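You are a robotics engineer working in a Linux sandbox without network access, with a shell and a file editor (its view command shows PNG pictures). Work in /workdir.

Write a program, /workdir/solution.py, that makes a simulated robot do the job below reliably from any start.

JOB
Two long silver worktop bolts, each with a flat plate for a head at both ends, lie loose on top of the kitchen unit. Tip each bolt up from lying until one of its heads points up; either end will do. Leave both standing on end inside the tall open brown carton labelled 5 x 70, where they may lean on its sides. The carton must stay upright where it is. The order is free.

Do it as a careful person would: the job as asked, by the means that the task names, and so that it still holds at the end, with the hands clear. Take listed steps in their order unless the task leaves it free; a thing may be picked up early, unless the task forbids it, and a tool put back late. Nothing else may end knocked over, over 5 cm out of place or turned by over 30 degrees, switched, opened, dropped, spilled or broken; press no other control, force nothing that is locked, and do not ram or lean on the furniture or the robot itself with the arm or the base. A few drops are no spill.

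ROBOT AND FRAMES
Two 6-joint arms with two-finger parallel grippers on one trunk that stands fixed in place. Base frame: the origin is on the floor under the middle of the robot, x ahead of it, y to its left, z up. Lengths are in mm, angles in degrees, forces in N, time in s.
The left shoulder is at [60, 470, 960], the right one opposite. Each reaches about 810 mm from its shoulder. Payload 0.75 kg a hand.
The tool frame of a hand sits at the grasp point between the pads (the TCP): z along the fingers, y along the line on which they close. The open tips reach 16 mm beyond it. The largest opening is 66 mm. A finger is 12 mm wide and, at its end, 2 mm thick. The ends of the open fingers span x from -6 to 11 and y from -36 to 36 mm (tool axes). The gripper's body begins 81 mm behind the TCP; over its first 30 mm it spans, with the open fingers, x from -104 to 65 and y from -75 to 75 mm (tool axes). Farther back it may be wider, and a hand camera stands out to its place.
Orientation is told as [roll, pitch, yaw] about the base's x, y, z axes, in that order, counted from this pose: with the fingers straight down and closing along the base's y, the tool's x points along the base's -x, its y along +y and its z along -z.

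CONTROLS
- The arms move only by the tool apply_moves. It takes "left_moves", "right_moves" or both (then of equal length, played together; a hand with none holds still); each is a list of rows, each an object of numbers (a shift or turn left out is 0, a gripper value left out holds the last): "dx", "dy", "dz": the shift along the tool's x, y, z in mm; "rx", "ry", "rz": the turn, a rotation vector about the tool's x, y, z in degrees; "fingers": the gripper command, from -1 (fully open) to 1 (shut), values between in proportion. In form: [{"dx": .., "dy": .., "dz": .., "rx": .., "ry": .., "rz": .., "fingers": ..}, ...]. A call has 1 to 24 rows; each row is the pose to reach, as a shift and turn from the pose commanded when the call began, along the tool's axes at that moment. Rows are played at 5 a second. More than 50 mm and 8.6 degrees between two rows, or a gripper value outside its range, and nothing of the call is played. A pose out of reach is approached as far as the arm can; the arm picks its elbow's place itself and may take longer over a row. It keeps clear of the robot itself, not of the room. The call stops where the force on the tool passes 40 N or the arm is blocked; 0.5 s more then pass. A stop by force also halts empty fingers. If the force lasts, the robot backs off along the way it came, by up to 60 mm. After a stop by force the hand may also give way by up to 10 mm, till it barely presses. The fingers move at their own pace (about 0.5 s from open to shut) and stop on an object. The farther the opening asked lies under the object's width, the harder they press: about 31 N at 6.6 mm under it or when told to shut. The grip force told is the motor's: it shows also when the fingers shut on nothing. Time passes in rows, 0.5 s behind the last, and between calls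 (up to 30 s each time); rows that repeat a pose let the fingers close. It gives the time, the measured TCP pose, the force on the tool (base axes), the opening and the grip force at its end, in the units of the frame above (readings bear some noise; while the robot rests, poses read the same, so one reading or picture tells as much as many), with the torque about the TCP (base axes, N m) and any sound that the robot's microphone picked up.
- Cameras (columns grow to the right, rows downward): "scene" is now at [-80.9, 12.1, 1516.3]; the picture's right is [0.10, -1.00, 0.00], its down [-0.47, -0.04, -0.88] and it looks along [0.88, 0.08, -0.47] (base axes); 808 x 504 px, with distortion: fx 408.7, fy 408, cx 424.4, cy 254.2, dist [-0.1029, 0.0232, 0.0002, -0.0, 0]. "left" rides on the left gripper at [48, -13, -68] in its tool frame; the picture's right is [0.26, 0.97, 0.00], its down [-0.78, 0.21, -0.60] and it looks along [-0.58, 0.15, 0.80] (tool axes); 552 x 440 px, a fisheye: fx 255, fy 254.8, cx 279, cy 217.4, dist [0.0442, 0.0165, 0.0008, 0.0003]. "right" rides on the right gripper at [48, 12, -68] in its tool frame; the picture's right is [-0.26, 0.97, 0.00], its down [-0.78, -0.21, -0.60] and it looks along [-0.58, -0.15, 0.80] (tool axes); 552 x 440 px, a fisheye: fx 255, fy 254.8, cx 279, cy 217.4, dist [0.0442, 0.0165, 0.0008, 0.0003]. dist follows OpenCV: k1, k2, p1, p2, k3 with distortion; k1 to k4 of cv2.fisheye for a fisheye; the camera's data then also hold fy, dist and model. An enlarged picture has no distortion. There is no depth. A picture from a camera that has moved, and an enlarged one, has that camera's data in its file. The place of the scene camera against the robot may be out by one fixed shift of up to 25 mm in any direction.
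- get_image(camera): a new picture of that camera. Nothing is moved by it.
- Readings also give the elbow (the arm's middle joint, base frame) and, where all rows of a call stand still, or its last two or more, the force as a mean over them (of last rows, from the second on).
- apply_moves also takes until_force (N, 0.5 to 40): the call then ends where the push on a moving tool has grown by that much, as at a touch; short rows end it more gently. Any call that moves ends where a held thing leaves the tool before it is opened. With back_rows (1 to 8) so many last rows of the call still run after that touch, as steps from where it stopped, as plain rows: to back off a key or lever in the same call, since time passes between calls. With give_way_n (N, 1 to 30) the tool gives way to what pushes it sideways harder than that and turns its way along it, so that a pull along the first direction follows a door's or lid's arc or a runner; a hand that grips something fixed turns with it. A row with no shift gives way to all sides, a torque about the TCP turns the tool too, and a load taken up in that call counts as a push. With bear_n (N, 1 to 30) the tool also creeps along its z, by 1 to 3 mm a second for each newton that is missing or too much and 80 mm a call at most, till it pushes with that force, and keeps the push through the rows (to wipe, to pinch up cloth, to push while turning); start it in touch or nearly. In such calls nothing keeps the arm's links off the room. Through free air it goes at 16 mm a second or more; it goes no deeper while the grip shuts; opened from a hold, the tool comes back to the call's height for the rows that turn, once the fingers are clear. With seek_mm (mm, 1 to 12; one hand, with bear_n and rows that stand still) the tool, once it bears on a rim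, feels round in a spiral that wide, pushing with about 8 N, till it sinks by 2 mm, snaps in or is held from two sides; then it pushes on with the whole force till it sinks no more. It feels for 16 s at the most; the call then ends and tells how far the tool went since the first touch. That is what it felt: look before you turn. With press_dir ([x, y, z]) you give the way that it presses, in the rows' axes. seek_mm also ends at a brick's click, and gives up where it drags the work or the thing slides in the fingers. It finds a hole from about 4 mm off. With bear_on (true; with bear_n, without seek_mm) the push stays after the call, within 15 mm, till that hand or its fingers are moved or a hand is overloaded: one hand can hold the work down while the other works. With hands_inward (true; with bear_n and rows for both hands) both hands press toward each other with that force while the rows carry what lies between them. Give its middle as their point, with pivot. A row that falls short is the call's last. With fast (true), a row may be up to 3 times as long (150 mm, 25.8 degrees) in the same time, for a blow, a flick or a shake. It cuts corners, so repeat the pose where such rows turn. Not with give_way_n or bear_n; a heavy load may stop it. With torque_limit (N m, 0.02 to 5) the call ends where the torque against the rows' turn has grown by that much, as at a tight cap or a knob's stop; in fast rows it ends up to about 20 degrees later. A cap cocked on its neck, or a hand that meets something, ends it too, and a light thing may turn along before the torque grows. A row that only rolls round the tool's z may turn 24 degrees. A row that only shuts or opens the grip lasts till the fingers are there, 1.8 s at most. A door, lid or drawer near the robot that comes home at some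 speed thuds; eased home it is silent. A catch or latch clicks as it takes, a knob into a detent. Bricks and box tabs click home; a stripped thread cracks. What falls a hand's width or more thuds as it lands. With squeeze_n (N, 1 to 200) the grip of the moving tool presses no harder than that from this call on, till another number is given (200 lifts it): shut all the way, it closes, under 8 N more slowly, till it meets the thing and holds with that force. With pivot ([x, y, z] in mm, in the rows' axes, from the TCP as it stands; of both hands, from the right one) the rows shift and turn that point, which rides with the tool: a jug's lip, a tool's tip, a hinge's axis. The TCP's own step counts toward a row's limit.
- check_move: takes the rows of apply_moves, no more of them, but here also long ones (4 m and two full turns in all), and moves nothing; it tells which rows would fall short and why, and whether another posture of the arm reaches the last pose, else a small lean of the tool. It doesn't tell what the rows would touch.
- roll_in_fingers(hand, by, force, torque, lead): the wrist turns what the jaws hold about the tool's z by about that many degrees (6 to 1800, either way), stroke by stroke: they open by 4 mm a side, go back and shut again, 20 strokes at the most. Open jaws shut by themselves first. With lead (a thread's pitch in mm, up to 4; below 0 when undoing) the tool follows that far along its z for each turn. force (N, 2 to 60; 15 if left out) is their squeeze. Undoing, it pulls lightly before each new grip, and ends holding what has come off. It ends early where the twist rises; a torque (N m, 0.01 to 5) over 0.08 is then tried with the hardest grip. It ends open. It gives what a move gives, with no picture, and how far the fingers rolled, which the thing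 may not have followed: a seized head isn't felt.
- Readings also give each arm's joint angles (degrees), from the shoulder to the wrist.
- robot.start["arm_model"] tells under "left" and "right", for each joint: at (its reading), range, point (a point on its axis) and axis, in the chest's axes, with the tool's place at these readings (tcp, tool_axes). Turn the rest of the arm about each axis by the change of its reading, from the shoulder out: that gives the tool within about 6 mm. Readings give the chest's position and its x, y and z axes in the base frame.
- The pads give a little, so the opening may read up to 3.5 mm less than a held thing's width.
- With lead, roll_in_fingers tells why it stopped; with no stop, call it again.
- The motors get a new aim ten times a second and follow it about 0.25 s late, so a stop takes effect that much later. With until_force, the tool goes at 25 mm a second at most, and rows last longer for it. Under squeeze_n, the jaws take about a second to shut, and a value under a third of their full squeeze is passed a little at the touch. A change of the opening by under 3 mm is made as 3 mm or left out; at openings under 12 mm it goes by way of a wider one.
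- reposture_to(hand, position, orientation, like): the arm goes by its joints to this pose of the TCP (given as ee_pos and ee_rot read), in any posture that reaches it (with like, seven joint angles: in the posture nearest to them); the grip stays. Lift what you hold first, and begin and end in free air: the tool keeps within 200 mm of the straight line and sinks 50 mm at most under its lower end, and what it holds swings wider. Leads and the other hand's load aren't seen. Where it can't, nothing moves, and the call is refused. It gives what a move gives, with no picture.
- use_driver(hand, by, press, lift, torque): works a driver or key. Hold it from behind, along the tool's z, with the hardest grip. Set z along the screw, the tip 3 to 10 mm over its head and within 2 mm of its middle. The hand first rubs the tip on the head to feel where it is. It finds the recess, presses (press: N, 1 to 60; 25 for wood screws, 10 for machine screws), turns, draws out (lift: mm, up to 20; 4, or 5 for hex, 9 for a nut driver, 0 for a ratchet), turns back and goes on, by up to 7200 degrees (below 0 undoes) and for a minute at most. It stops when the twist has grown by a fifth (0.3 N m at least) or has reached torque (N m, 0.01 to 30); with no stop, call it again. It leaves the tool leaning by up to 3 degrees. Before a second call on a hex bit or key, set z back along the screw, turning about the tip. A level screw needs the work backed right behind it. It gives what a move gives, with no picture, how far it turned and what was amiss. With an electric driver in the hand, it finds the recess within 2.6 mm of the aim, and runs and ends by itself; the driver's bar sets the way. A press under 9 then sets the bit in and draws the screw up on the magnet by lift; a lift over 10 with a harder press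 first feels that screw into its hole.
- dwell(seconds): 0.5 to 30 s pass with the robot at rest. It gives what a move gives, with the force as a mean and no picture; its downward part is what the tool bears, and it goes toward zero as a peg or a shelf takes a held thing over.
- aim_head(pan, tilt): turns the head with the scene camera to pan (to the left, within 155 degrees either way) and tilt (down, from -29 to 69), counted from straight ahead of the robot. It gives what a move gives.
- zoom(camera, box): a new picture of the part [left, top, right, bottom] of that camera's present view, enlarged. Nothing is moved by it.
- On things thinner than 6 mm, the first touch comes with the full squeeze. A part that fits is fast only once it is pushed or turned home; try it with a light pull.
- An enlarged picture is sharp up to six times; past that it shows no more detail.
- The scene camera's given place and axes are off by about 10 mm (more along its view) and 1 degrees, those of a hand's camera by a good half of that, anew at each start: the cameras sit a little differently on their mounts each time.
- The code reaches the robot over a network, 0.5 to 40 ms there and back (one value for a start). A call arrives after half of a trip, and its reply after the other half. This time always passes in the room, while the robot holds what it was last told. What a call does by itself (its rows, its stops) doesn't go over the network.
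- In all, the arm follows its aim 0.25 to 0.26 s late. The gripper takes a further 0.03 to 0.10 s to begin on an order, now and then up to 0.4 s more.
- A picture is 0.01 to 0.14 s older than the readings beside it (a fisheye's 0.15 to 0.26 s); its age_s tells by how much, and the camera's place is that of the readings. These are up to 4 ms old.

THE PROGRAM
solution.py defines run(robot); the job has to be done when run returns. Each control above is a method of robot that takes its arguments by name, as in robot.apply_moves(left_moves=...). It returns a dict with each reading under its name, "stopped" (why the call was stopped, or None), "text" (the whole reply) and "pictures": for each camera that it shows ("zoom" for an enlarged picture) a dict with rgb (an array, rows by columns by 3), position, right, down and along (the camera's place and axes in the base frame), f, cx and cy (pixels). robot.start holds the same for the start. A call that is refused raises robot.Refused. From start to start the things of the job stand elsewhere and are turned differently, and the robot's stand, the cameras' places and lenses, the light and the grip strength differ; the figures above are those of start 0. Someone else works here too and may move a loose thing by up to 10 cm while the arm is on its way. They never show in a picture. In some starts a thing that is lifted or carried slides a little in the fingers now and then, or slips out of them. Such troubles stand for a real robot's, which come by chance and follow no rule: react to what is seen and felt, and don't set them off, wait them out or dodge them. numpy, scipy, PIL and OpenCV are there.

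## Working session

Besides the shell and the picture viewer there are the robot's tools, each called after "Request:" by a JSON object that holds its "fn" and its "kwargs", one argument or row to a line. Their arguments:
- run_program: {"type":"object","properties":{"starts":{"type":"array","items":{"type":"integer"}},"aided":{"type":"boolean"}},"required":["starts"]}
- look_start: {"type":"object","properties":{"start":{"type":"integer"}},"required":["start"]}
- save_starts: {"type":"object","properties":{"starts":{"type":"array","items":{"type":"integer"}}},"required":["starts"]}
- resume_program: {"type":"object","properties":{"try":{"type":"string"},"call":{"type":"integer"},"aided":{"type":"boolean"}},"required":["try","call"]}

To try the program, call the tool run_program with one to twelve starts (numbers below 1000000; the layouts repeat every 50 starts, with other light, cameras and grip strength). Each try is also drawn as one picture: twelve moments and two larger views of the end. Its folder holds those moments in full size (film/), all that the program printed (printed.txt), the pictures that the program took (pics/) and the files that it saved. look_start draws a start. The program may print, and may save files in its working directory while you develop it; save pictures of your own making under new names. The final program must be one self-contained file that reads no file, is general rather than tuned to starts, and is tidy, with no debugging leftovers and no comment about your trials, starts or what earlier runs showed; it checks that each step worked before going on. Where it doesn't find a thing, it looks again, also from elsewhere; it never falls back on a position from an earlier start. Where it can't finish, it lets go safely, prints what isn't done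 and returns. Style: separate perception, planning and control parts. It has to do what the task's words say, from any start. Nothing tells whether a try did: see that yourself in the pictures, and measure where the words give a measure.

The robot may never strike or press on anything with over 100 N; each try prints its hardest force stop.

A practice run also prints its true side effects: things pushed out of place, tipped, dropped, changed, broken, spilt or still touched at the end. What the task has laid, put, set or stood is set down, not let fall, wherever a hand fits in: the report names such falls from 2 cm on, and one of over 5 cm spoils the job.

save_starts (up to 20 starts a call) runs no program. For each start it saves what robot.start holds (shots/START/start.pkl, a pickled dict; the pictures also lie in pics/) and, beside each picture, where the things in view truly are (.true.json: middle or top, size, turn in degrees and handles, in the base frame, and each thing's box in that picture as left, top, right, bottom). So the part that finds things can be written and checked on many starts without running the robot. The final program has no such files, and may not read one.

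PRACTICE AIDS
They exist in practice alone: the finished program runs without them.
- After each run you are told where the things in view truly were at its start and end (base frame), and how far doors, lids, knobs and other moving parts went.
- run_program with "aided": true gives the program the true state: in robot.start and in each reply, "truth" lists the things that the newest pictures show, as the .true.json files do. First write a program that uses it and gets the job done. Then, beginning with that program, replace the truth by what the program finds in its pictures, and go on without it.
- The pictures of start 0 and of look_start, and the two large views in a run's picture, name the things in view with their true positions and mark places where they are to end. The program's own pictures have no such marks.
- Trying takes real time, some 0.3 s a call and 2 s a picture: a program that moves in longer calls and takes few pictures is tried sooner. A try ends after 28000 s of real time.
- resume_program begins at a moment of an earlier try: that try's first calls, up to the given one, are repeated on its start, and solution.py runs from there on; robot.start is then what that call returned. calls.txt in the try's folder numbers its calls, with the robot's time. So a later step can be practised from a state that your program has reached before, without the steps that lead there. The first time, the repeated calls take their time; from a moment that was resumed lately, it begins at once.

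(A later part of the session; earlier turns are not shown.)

```bash
cd /workdir && cat src/d_sight.py src/h_job.py
```

```text
SURE = 0.45             # the share of a thing's outline that must show for it to count as seen
CLEAR = 0.62            # and the share that rules out a look-alike of the carton
LYING_SUPPORT = 42      # edge points beyond chance: more than print on a label gives
STANDING_SUPPORT = 24
HEAD_TILT = 36.0
HEAD_RADIUS = 119.0     # the head's camera sits so far off its axis, so panning shifts it
STANDPOINTS = (0, -40, 40)      # pans, counted from the carton


class Cameras:
    """Takes pictures and finds things in them.

    All places are told as the scene camera sees them with the head turned to the carton.
    """

    def __init__(self, robot, arms):
        self.robot, self.arms = robot, arms
        self.pan, self.anchored = 0.0, False
        self.turned, self.wide = None, {}
        self.lenses, self.mounts = {}, {}
        for arm in arms:
            lens = View(robot.start["pictures"][arm.side])
            lens.pose = self.mounts[arm] = inv(arm.reading) @ lens.pose
            lens.pose = fit_camera_mount(lens)
            lens.blockers = [(Shape(finger_corners(FULL_OPENING)), np.eye(4), 1.0)]
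            self.lenses[arm] = lens

    def zoom(self, camera, wide, points, border):
        pixels, pad = wide.project(points), border * wide.scale(points.mean(0))
        box = np.r_[np.clip(pixels.min(0) - pad, 0, wide.size - 40),
                    np.clip(pixels.max(0) + pad, 40, wide.size)]
        return View(self.robot.zoom(camera=camera, box=[int(v) for v in box])["pictures"]["zoom"])

    def scene(self, aside=0.0, points=None, border=25.0):
        """The scene camera's whole view, or the part round some points, with the head turned aside."""
        pan = self.pan + aside
        reply = (self.robot.dwell(seconds=0.5) if pan == self.turned
                 else self.robot.aim_head(pan=pan, tilt=HEAD_TILT))
        self.turned = pan
        for arm in self.arms:
            arm.note(reply)
        if points is None or pan not in self.wide:
            self.wide[pan] = View(self.robot.get_image(camera="scene")["pictures"]["scene"])
        view = self.wide[pan] if points is None else self.zoom("scene", self.wide[pan], points, border)
        view.blockers = [(shape, pose, 1.0) for arm in self.arms for shape, pose in arm.body()]
        return view

    @property
    def head_eyes(self):
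        """Where the scene camera is at each of its standpoints."""
        swings = level(self.pan + np.array(STANDPOINTS)) - level(self.pan)
        return self.wide[self.pan].eye + HEAD_RADIUS * swings

    def hand(self, arm, points=None, border=0.0, others=()):
        """A hand camera's whole view, or the part round some points, all in the tool frame."""
        lens = self.lenses[arm]
        if points is None:
            view = View(self.robot.get_image(camera=arm.side)["pictures"][arm.side])
            arm.reading = view.pose @ inv(self.mounts[arm])
        else:
            view = self.zoom(arm.side, lens, points, border)
        view.reframe(lens.pose @ inv(arm.reading @ self.mounts[arm]))
        view.blockers = [(Shape(finger_corners(arm.opening)), np.eye(4), 1.0)]
        view.blockers += [(shape, inv(arm.pose) @ pose, 2.0) for shape, pose in others]
        return view

    def carton_near(self, pose, aside=0.0):
        """The carton's pose, if it stands near this one, however turned; else None."""
        for border in (70, 25):
            view = self.scene(aside, carry(pose, CARTON.corners), border)
            fit = fit_carton(view, pose[:3, 3])
            fit = fit and refit(CARTON, [view], fit.pose, 12, 3)
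            note("carton", fit, [view], CARTON) #DBG
            if not fit or fit.score < SURE:
                return None
            pose = fit.pose
        return upright(pose) if fit.score > CLEAR else None

    def carton_still_at(self, pose):
        """The carton's pose, if it is within a little of this one; else None."""
        view = self.scene(0, carry(pose, CARTON.corners), 40)
        fit = refit(CARTON, [view], pose, 20, 4)
        note("carton again", fit, [view], CARTON, pose) #DBG
        return upright(fit.pose) if fit.score > CLEAR and fit.count > 80 else None

    def find_carton(self):
        """Look for the carton all over, from several standpoints."""
        for aside in STANDPOINTS:
            for guess in guess_cartons(self.scene(aside))[:3]:
                if not self.anchored:
                    self.pan = round(heading(guess[:3, 3] - self.wide[self.turned].eye))
                pose = self.carton_near(guess)
                if pose is not None:
                    self.anchored = True
                    return pose
        raise Setback("the carton is not to be seen")

    def unit_top(self, carton, points, border, aside=0.0, fix=np.eye(4)):
        """The scene camera's view round some points on the unit, its camera put right by fix."""
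        view = self.scene(aside, carry(inv(fix), points), border)
        view.pose = fix @ view.pose
        view.blockers.append((CARTON, carton, 2.0))
        return view

    def lying_bolt_at(self, pose, carton, aside=0.0, fix=np.eye(4)):
        """The pose of a lying bolt, if a close look shows it at about this one; else None."""
        view = self.unit_top(carton, carry(pose, BOLT.corners), 25, aside, fix)
        fit = refit_lying_bolt(view, pose)
        note("lying", fit, [view], BOLT) #DBG
        if fit.support < LYING_SUPPORT:
            return None
        roll = 90 * round(np.degrees(np.arctan2(fit.pose[2, 1], fit.pose[2, 2])) / 90)
        return make_pose(fit.pose[:3, 3], rot(heading(fit.pose[:3, 0]) * Z) @ rot(roll * X))

    def bolt_has_gone(self, pose, carton):
        """Whether the place of a lying bolt is in sight, and the bolt no longer there."""
        view = self.unit_top(carton, carry(pose, BOLT.corners), 25)
        fit = refit_lying_bolt(view, pose)
        note("still lying", fit, [view], BOLT) #DBG
        return fit.count > 80 and fit.score < SURE + 0.05

    def find_lying_bolts(self, carton, known, wanted):
        """Look where bolts were known to lie; for those still wanted, search the unit's top."""
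        found = [self.lying_bolt_at(pose, carton) for pose in known]
        found = [pose for pose in found if pose is not None]
        for aside in STANDPOINTS:
            if len(found) >= wanted:
                break
            fix = np.eye(4)
            if aside:
                fix = camera_fix(self.scene(aside, carry(carton, CARTON.corners)), carton)
            for along in () if fix is None else (200, -200, 0, 440, -440):
                if len(found) < wanted:
                    found += self.search(carton[:3, 3] + along * Y, found, carton, aside, fix)
        return found

    def search(self, centre, found, carton, aside, fix):
        """A list of the one bolt, or none, that lies round centre and has not been found yet."""
        patch = centre + box_corners([-150, -200, 0], [150, 200, 0])
        view = self.unit_top(carton, patch, 10, aside, fix)
        looked = list(found)
        for fit in fit_lying_bolts(view, centre, 140)[:4]:
            if fit.score > CHANCE + 0.05 and all(gap(fit.pose, pose)[0] > 18 for pose in looked):
                looked.append(fit.pose)
                pose = self.lying_bolt_at(fit.pose, carton, aside, fix)
                if pose is not None and all(gap(pose, other)[0] > 12 for other in found):
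                    return [pose]
        return []

    def bolt_before_hand(self, arm, bolt, end, shift, turn, others=()):
        """Put the arm's pose right by where its camera sees a bolt that it is about to take."""
        views = [self.hand(arm, others=others)]
        expected = inv(arm.pose) @ bolt
        span = np.outer([end, -end if shift > 10 else -0.1 * end], BOLT_HALF * X)
        views.append(self.hand(arm, carry(expected, span), 18 + shift, others))
        fit = refit(BOLT, views, expected, shift, turn, PLATE_X[end] * X)
        note("before hand", fit, views, BOLT, expected) #DBG
        if fit.score < SURE:
            raise Setback("the bolt is not where it was")
        arm.correct(bolt @ inv(fit.pose))

    def bolt_in_hand(self, arm, held, end, others=()):
        """The pose of the held bolt in the tool frame."""
        near_half = carry(held, np.outer([end, 0], BOLT_HALF * X))
        views = [self.hand(arm, others=others), self.hand(arm, near_half, 22, others)]
        fit = fit_held_bolt(views, held, end)
        note("in hand", fit, views, BOLT, held) #DBG
        if fit.score < SURE:
            raise Setback("the bolt is not to be seen in the hand")
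        return fit.pose

    def carton_before_hand(self, arm, carton, others):
        """Put the arm's pose right by where its camera sees the carton, from the side."""
        views = [self.hand(arm, others=others)]
        expected = inv(arm.pose) @ carton
        views.append(self.hand(arm, carry(expected, CARTON.corners), 60, others))
        fit = refit(CARTON, views, expected, 59, 5, 100 * Z)
        fit = refit(CARTON, views, fit.pose, 12, 5, 100 * Z)
        note("carton before hand", fit, views, CARTON, expected) #DBG
        if fit.score < SURE:
            raise Setback("the carton is not to be seen from the other hand")
        arm.correct(carton @ inv(fit.pose))

    def bolt_over_carton(self, arm, held, end, carton, shift, turn, watcher=None):
        """The pose of a held bolt against the carton, or None if it doesn't show.

        It is seen from the head's standpoints and by the watching hand, if there is one.
        """
        bolt = arm.pose @ held
        points = np.vstack([carry(bolt, BOLT.corners), carry(carton, CARTON.corners)])
        looks = [self.scene(aside, points, 12 + shift) for aside in STANDPOINTS[::-1]]
        if watcher:
            looks.append(self.hand(watcher, carry(inv(watcher.pose), points), 12 + shift, arm.body()))
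            looks[-1].reframe(watcher.pose)
        views = []
        for view in looks:
            fix = camera_fix(view, carton)
            if fix is not None:
                view.pose = fix @ view.pose
                view.blockers.append((CARTON, carton, 1.0))
                views.append(view)
        if not views:
            raise Setback("the carton is not to be seen where it was")
        views.sort(key=lambda view: view.shows(view.outline(BOLT, bolt)[0]).sum())
        fit = refit(BOLT, views, bolt, shift, turn, PLATE_X[end] * X)
        note("stereo", fit, views, BOLT, bolt) #DBG
        return fit.pose if fit.score > SURE and fit.count > 60 else None

    def bolts_in_carton(self, arm, carton, most):
        """The poses of the bolts that stand in the carton, as a hand's camera sees from above."""
        views = [self.hand(arm)]
        fit = fit_carton_from_above(views, inv(arm.pose) @ carton)
        note("peek", fit, views, CARTON, inv(arm.pose) @ carton) #DBG
        if not fit or fit.score < SURE:
            raise Setback("the carton is not to be seen from above")
        mouth = box_corners([*-CARTON_HALF, CARTON_HEIGHT], [*CARTON_HALF, BOLT_HALF * 2])
        views.append(self.hand(arm, carry(fit.pose, mouth), 4))
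        fit = Fit(CARTON, views, fit.pose, [2, 2, 2, 1, 1, 1], pivot=CARTON_HEIGHT * Z)
        arm.correct(carton @ inv(fit.pose))
        views[-1].reframe(arm.pose)
        view, found = views[-1].from_above(carton[:3, 3] + 135 * Z, 55, 4.5), []
        view.blockers.append((CARTON, carton, 0.5))
        for _ in range(most):
            fit = fit_standing_bolt(view, carton)
            note("standing", fit, [view], BOLT) #DBG
            if fit: print("    support", round(fit.support), "foot", round(lowest(BOLT, fit.pose) - carton[2, 3], 1)) #DBG
            if not fit or fit.support < STANDING_SUPPORT:
                break
            view.veil(BOLT, fit.pose)
            sight, foot = fit.pose[:3, 3] - view.eye, carry(fit.pose, BOLT.corners)[:, 2].min()
            found.append(moved(fit.pose, sight / sight[2] * (carton[2, 3] + CARD - foot)))
            truth_check(carton, found[-1]) #DBG
        return found


# ======================================================================================
# The job
# ======================================================================================

MOST_SETBACKS = 20
MOST_SEARCHES = 3       # for a bolt that is neither lying on the unit nor in the carton
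MOST_TROUBLES = 4       # with one grip, after which the bolt is laid down and taken afresh
GOOD_SIGHT = 0.4        # the share of a held bolt that the head must see to guide it alone
PRESS = 2.5             # how far below the expected touch the fingertips are aimed

Hold = namedtuple("Hold", "arm end held passed troubles", defaults=(False, 0))


class Job:
    """Fetches the bolts one by one, checks every step, and starts afresh after a setback."""

    def __init__(self, robot):
        self.robot = robot
        self.arms = [Arm(robot, "left"), Arm(robot, "right")]
        self.cameras = Cameras(robot, self.arms)
        self.planner = Planner(self.arms)
        self.hold = None
        self.ways_out = {}      # for a hand in a tight place: the poses that lead out of it
        self.places = []        # where bolts have lain
        self.failed_grips = []
        self.lookouts = []
        self.searches = 0

    def run(self):
        for _ in range(MOST_SETBACKS):
            try:
                if self.work():
                    print("Both bolts stand in the carton.")
                    return
                break
            except (Setback, self.robot.Refused) as setback:
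                print(f"Setback: {setback}.")
                if self.hold:
                    self.hold = self.hold._replace(troubles=self.hold.troubles + 1)
                SETBACKS.append(setback) #DBG
                if len(SETBACKS) > 9: break #DBG
        self.give_up()

    def work(self):
        """Carry on from whatever state things are in. False if a bolt is nowhere to be found."""
        self.back_out()
        if self.hold:
            self.find_carton()
        while self.searches < MOST_SEARCHES:
            if self.hold:
                self.deliver()
                continue
            self.survey()
            if len(self.planner.standing) == BOLTS:
                return True
            if self.planner.lying:
                self.fetch()
            else:
                self.searches += 1
        return False

    def give_up(self):
        """Lay down what is held, take the hands away, and say what is left undone."""
        for step in (self.back_out, self.lay_down, self.back_out, self.go_home):
            try:
                step()
            except (Setback, self.robot.Refused) as setback:
                print(f"Setback: {setback}.")
        print(f"Not done: {len(self.planner.standing)} of {BOLTS} bolts are seen standing in the carton"
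              + ("; one is still held, as there is no safe place for it." if self.hold else "."))

    def holds(self, arm):
        return self.hold is not None and self.hold.arm is arm

    def back_out(self):
        """Leave any tight place the way that was noted for it, and see what is still held."""
        if self.hold and not self.hold.arm.pinches:
            print("The bolt has slipped out of the fingers.")
            self.hold = None
        while self.ways_out:
            arm, poses = self.ways_out.popitem()
            if not self.holds(arm) and arm.opening < GRIP_OPENING - 4:
                arm.grip(GRIP_OPENING)
            arm.glide(*poses)

    def travel(self, arm, pose=None, more=()):
        """Swing an arm to a pose, or home."""
        arm.twist = np.zeros(3)
        goal = arm.home if pose is None else arm.joints_for(pose)
        if np.abs(goal - arm.aim).max() > 1:
            arm.swing(self.planner.route(arm, goal, self.hold.held if self.holds(arm) else None, more))

    def go_home(self):
        for arm in self.arms:
            self.travel(arm)

    def find_carton(self):
        planner = self.planner
        before = planner.carton
        carton = None if before is None else self.cameras.carton_still_at(before)
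        if carton is None:
            self.go_home()
            carton = self.cameras.find_carton()
        planner.standing = [carton @ inv(before) @ pose for pose in planner.standing]
        planner.carton, planner.head_eyes = carton, self.cameras.head_eyes

    def survey(self):
        """Account for both bolts: on the unit or, failing that, in the carton."""
        planner = self.planner
        self.go_home()
        self.find_carton()
        planner.lying = self.cameras.find_lying_bolts(planner.carton, planner.lying,
                                                      BOLTS - len(planner.standing))
        if len(planner.lying) + len(planner.standing) < BOLTS:
            self.look_inside()
            self.go_home()

    def look_inside(self):
        """Count the bolts in the carton with a hand's camera."""
        planner, lenses = self.planner, self.cameras.lenses
        worth, pose, arm = max((planner.lookout(arm, lenses[arm], self.lookouts) + (arm,)
                                for arm in self.arms if not self.holds(arm)),
                               key=lambda lookout: lookout[0])
        print("lookout", arm.side, round(worth, 2)) #DBG
        if worth == -np.inf:
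            raise Setback("no hand can look into the carton")
        self.lookouts.append(carry(pose, lenses[arm].eye[None])[0])
        self.travel(planner.other(arm))
        arm.open_on_the_way(FULL_OPENING)
        self.travel(arm, pose)
        unaccounted = BOLTS - len(planner.lying) - bool(self.hold)
        seen = self.cameras.bolts_in_carton(arm, planner.carton, unaccounted)
        if seen or not self.hold:
            planner.standing = seen

    def fetch(self):
        """Take a lying bolt by a stub and lift it."""
        planner = self.planner
        pick = planner.next_pick(self.failed_grips)
        if pick is None:
            raise Setback("no bolt lies within reach")
        _, arm, bolt, end, grip = pick
        print("pick", arm.side, end, round(pick.worth, 2), offset(grip, stub_grip(end))[3:]) #DBG
        self.failed_grips.append(bolt @ grip)
        self.approach(arm, bolt, end, grip, 45 if not arm.shift.any() else 22)
        if self.cameras.bolt_has_gone(bolt, planner.carton):
            arm.shift = planner.other(arm).shift.copy()
            raise Setback("the bolt has been moved")
        if not planner.other(arm).shift.any():
            planner.other(arm).shift = arm.shift.copy()
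        self.pinch(arm, bolt, end, grip)
        planner.lying = [pose for pose in planner.lying if pose is not bolt]
        self.places.append(bolt)
        self.hold = Hold(arm, end, inv(arm.pose) @ bolt)
        self.ways_out.pop(arm)
        arm.glide(*way_up(bolt, end, grip), step=10)
        self.see_hold()
        self.failed_grips.pop()

    def approach(self, arm, bolt, end, grip, doubt, others=()):
        """Bring a hand to where it sees the whole bolt, and put its pose right by that."""
        arm.open_on_the_way(GRIP_OPENING)
        self.travel(arm, way_in(bolt, end, grip)[0], [(BOLT, bolt)])
        self.cameras.bolt_before_hand(arm, bolt, end, doubt, 8, others)

    def pinch(self, arm, bolt, end, grip, giver=()):
        """Close in on a stub, looking again at each step, and shut the fingers on it.

        The bolt lies on the unit, unless the body of a giving arm is told.
        """
        def look():
            self.cameras.bolt_before_hand(arm, bolt, end, 6, 3, giver)

        far, near, close, there = way_in(bolt, end, grip)
        up = unit(np.cross(bolt[:3, 0], np.cross(-there[:3, 2], bolt[:3, 0])))
        outward = end * bolt[:3, 0]
        self.ways_out[arm] = [near, far]
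        arm.glide(near)
        look()
        target = moved(there, -PRESS * up - 1.5 * outward)
        for _ in range(4):
            arm.glide(close, step=10)
            arm.settle()
            look()
            arm.glide(target, step=6)
            if giver:
                arm.settle()
            else:
                arm.relax()
            look()
            miss = arm.pose[:3, 3] - there[:3, 3]
            print("pinch miss: out, up, aside", np.round([miss @ outward, miss @ up, miss @ there[:3, 1]], 1)) #DBG
            if -4 < miss @ outward < 2 and -7 < miss @ up < 2 and abs(miss @ there[:3, 1]) < 4.5:
                arm.grip(0)
                print("opening", arm.opening) #DBG
                if arm.pinches:
                    return
                arm.grip(GRIP_OPENING)
                miss = -4 * outward
            target = moved(target, -0.5 * miss)
        raise Setback("the fingers did not get hold of the stub")

    def see_hold(self):
        """Note how the bolt sits in the fingers."""
        arm, end, held = self.hold[:3]
        seen = self.cameras.bolt_in_hand(arm, held, end, [(CARTON, self.planner.carton)])
        print("held", offset(inv(seen), stub_grip(end))) #DBG
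        self.hold = self.hold._replace(held=seen)

    def check_hold(self):
        """It is a setback if the bolt has slid or swung in the fingers."""
        before = self.hold
        self.see_hold()
        plates = [carry(hold.held, PLATE_X[hold.end] * X[None]) for hold in (before, self.hold)]
        if (np.linalg.norm(plates[1] - plates[0]) > 5
                or angle_between(before.held[:3, 0], self.hold.held[:3, 0]) > 12):
            raise Setback("the bolt has slid in the fingers")
        self.hold = before

    def deliver(self):
        """Take the held bolt one stage on: into the carton, to the other hand, or back down."""
        arm, end, held, passed, troubles = self.hold
        plan = self.planner.placing(arm, held, end)
        by_other = -np.inf if passed else self.planner.worth_by_other(arm, end)
        print("deliver", arm.side, round(plan.worth, 2), round(by_other, 2)) #DBG
        if troubles >= MOST_TROUBLES or hangs_loose(held, end) or max(plan.worth, by_other) == -np.inf:
            self.lay_down()
            raise Setback("the bolt had to be laid down again")
        if plan.worth < by_other:
            self.hand_over()
        else:
            self.place(plan)

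    def lay_down(self):
        """Lay the held bolt back on the unit."""
        if not self.hold:
            return
        arm, end, held = self.hold[:3]
        path = self.planner.laying(arm, held, end, self.places)
        if path is None:
            raise Setback("there is no place to lay the bolt down")
        self.travel(self.planner.other(arm))
        self.travel(arm, path[0])
        arm.glide(*path[1:-1], step=10)
        self.let_go(path[-1])

    def let_go(self, away):
        arm, self.hold = self.hold.arm, None
        self.ways_out = {arm: [away]}
        arm.relax()
        self.back_out()

    def hand_over(self):
        """Pass the bolt to the other hand, which takes the stub at its free end."""
        giver, end, held = self.hold[:3]
        taker = self.planner.other(giver)
        self.travel(taker)
        worth, bolt, grip = self.planner.handover(giver, held, end)
        if worth == -np.inf:
            self.hold = self.hold._replace(passed=True)
            raise Setback("the hands find no place to meet")
        self.travel(giver, bolt @ inv(held))
        giver.settle()
        self.check_hold()
        bolt = giver.pose @ held
        others = giver.body()
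        self.approach(taker, bolt, -end, grip, 25, others)
        self.pinch(taker, bolt, -end, grip, others)
        self.hold = Hold(taker, -end, inv(taker.pose) @ bolt, passed=True)
        self.ways_out = {giver: [way_off(bolt, end, inv(held))]}
        self.back_out()
        self.travel(giver, None, [(BOLT, bolt)])
        self.see_hold()

    def post_watcher(self, plan):
        """Bring the free hand to where its camera sees the placing. None if it can't get there."""
        arm, planner = self.hold.arm, self.planner
        watcher = planner.other(arm)
        worth, pose = planner.watch_post(watcher, self.cameras.lenses[watcher], self.hold.held, plan)
        print("watch post", round(worth, 2), pose[:3, 3]) #DBG
        if worth == -np.inf:
            return None
        watcher.open_on_the_way(FULL_OPENING)
        self.travel(watcher, pose, [(BOLT, arm.pose @ self.hold.held)])
        self.cameras.carton_before_hand(watcher, planner.carton, arm.body())
        return watcher

    def gauge(self, watcher, shift, turn):
        """Put the arm's pose right by where its bolt is seen. False if it isn't seen."""
        arm, end, held = self.hold[:3]
        carton = self.planner.carton
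        seen = self.cameras.bolt_over_carton(arm, held, end, carton, shift, turn, watcher)
        if seen is not None:
            arm.correct(seen @ inv(held))
            truth_check(self.planner.carton, seen) #DBG
        return seen is not None

    def check_and_gauge(self, watcher, shift, turn):
        self.check_hold()
        if not self.gauge(watcher, shift, turn):
            raise Setback("the held bolt is not to be seen over the carton")

    def foot_miss(self, goal):
        """How far the held bolt's foot is from where it would be with the hand at goal."""
        arm, end, held = self.hold[:3]
        print("   foot miss", ((arm.pose - goal) @ held @ np.r_[-end * BOLT_HALF * X, 1])[:3]) #DBG
        return ((arm.pose - goal) @ held @ np.r_[-end * BOLT_HALF * X, 1])[:3]

    def place(self, plan):
        """Lower the held bolt into the carton, stand it on the floor and let go."""
        arm, end, held = self.hold[:3]
        planner = self.planner
        self.travel(planner.other(arm))
        self.travel(arm, plan.beside)
        hard_to_see = plan.sight < GOOD_SIGHT or self.hold.troubles > 1
        watcher = self.post_watcher(plan) if hard_to_see else None
        self.check_and_gauge(watcher, 25, 8)
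        plan = planner.placing(arm, held, end, 1, plan.side)
        if plan.worth == -np.inf:
            raise Setback("the carton is out of reach after all")
        print("placing", round(plan.worth, 2), "sight", round(plan.sight, 2), "side", plan.side, "foot", carry(inv(planner.carton) @ plan.bolt, -end * BOLT_HALF * X[None]), "up", end * (inv(planner.carton) @ plan.bolt)[:3, 0] * 135) #DBG
        arm.glide(plan.beside)
        arm.settle(3)
        self.ways_out[arm] = [plan.beside]
        for _ in range(4):
            arm.glide(plan.above)
            arm.settle()
            self.check_and_gauge(watcher, 8, 2)
            if np.linalg.norm(self.foot_miss(plan.above)[:2]) < 3:
                break
        self.ways_out[arm] = [plan.inside[0], plan.above, plan.beside]
        arm.glide(*plan.inside, step=7)
        self.gauge(watcher, 8, 2)
        self.foot_miss(plan.inside[-1]) #DBG
        self.ways_out[arm].insert(0, plan.inside[1])
        arm.glide(*plan.down, step=8)
        self.gauge(watcher, 5, 1)
        if 3 < self.foot_miss(plan.down[-1])[2] < 9:
            arm.glide(plan.down[-1], step=5)
            arm.settle()
        if self.foot_miss(plan.down[-1])[2] > 6:
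            planner.jams.append(plan.bolt)
            self.back_out()
            self.look_inside()
            raise Setback("the bolt does not get down to the carton's floor")
        planner.standing.append(arm.pose @ held)
        self.let_go(plan.away)
        self.lookouts = []
        expected = len(planner.standing)
        for _ in range(3):
            self.look_inside()
            if len(planner.standing) >= expected:
                return
            print("Setback: DEBUG count fell short") #DBG
        raise Setback("the bolt is not to be seen in the carton")


def run(robot):
    robot = Spy(robot) #DBG
    try: #DBG
        return Job(robot).run() #DBG
    finally: #DBG
        dump(robot) #DBG
    Job(robot).run()
```

```bash
cd /workdir && wc -l src/*.py solution.py && grep -v '#DBG$' src/*.py | awk -F: '{l=$0; sub(/^[^:]*:/,"",l); if (length(l)>100) print $1": "l}'
```

```text
   152 src/a_geometry.py
   179 src/b_shapes.py
   238 src/c_vision.py
   161 src/d_finders.py
   235 src/d_sight.py
   351 src/e_planning.py
   132 src/f_control.py
   366 src/h_job.py
  1780 solution.py
  3594 total
src/c_vision.py:         """Tell the camera and what blocks it in another frame, in which the old one has this pose."""
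src/c_vision.py:         """For each edge point: how it moves with the pose, how far off its edge is, and how clear."""
src/d_finders.py:     """The best fit of a bolt on end in the carton (or None): first its upper plate, then its foot."""
src/d_finders.py:     feet = carry(carton, np.array(list(itertools.product(range(-30, 31, 5), range(-20, 21, 5), [0]))))
src/d_sight.py:         """The scene camera's whole view, or the part round some points, with the head turned aside."""
src/d_sight.py:         view = self.wide[pan] if points is None else self.zoom("scene", self.wide[pan], points, border)
src/d_sight.py:             looks.append(self.hand(watcher, carry(inv(watcher.pose), points), 12 + shift, arm.body()))
src/e_planning.py:             grips = np.array([stub_grip(end, lean, swing, flat + roll) for lean, swing, roll in ways])
src/e_planning.py:             paths = np.array([np.vstack([way_in(bolt, end, g), way_up(bolt, end, g)]) for g in grips])
src/e_planning.py:             worth = (reach_ease(arm, paths, 4) + ease(room.min(-1), 8, 35) + ease(room[:, 0], 20, 50)
src/e_planning.py:             room = min(clearance(HAND, path, self.things()).min(), clearance(BOLT, bolt, self.things()))
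src/e_planning.py:         scene = np.vstack([carry(self.carton, MOUTH.corners), *carry(hands[:2] @ held, BOLT.corners[:16:4])])
src/e_planning.py:         angles = itertools.product(toward + np.arange(-30, 31, 30), (110, 130, 150), range(-150, 151, 30))
src/e_planning.py:         detours = itertools.product((0, -20, 20), (0, -15, -30, -45), (0, -20, 20), [0], (0, -35), [0])
src/f_control.py:                 raise Setback(f"the {self.side} arm stopped short: {reply['stopped'] or 'no reach'}")
src/f_control.py:         """Run through joint angles. Each joint's command leads by its friction, till it is there."""
src/h_job.py:         print(f"Not done: {len(self.planner.standing)} of {BOLTS} bolts are seen standing in the carton"
src/h_job.py:             arm.swing(self.planner.route(arm, goal, self.hold.held if self.holds(arm) else None, more))
src/h_job.py:         if troubles >= MOST_TROUBLES or hangs_loose(held, end) or max(plan.worth, by_other) == -np.inf:
src/h_job.py:         worth, pose = planner.watch_post(watcher, self.cameras.lenses[watcher], self.hold.held, plan)
```

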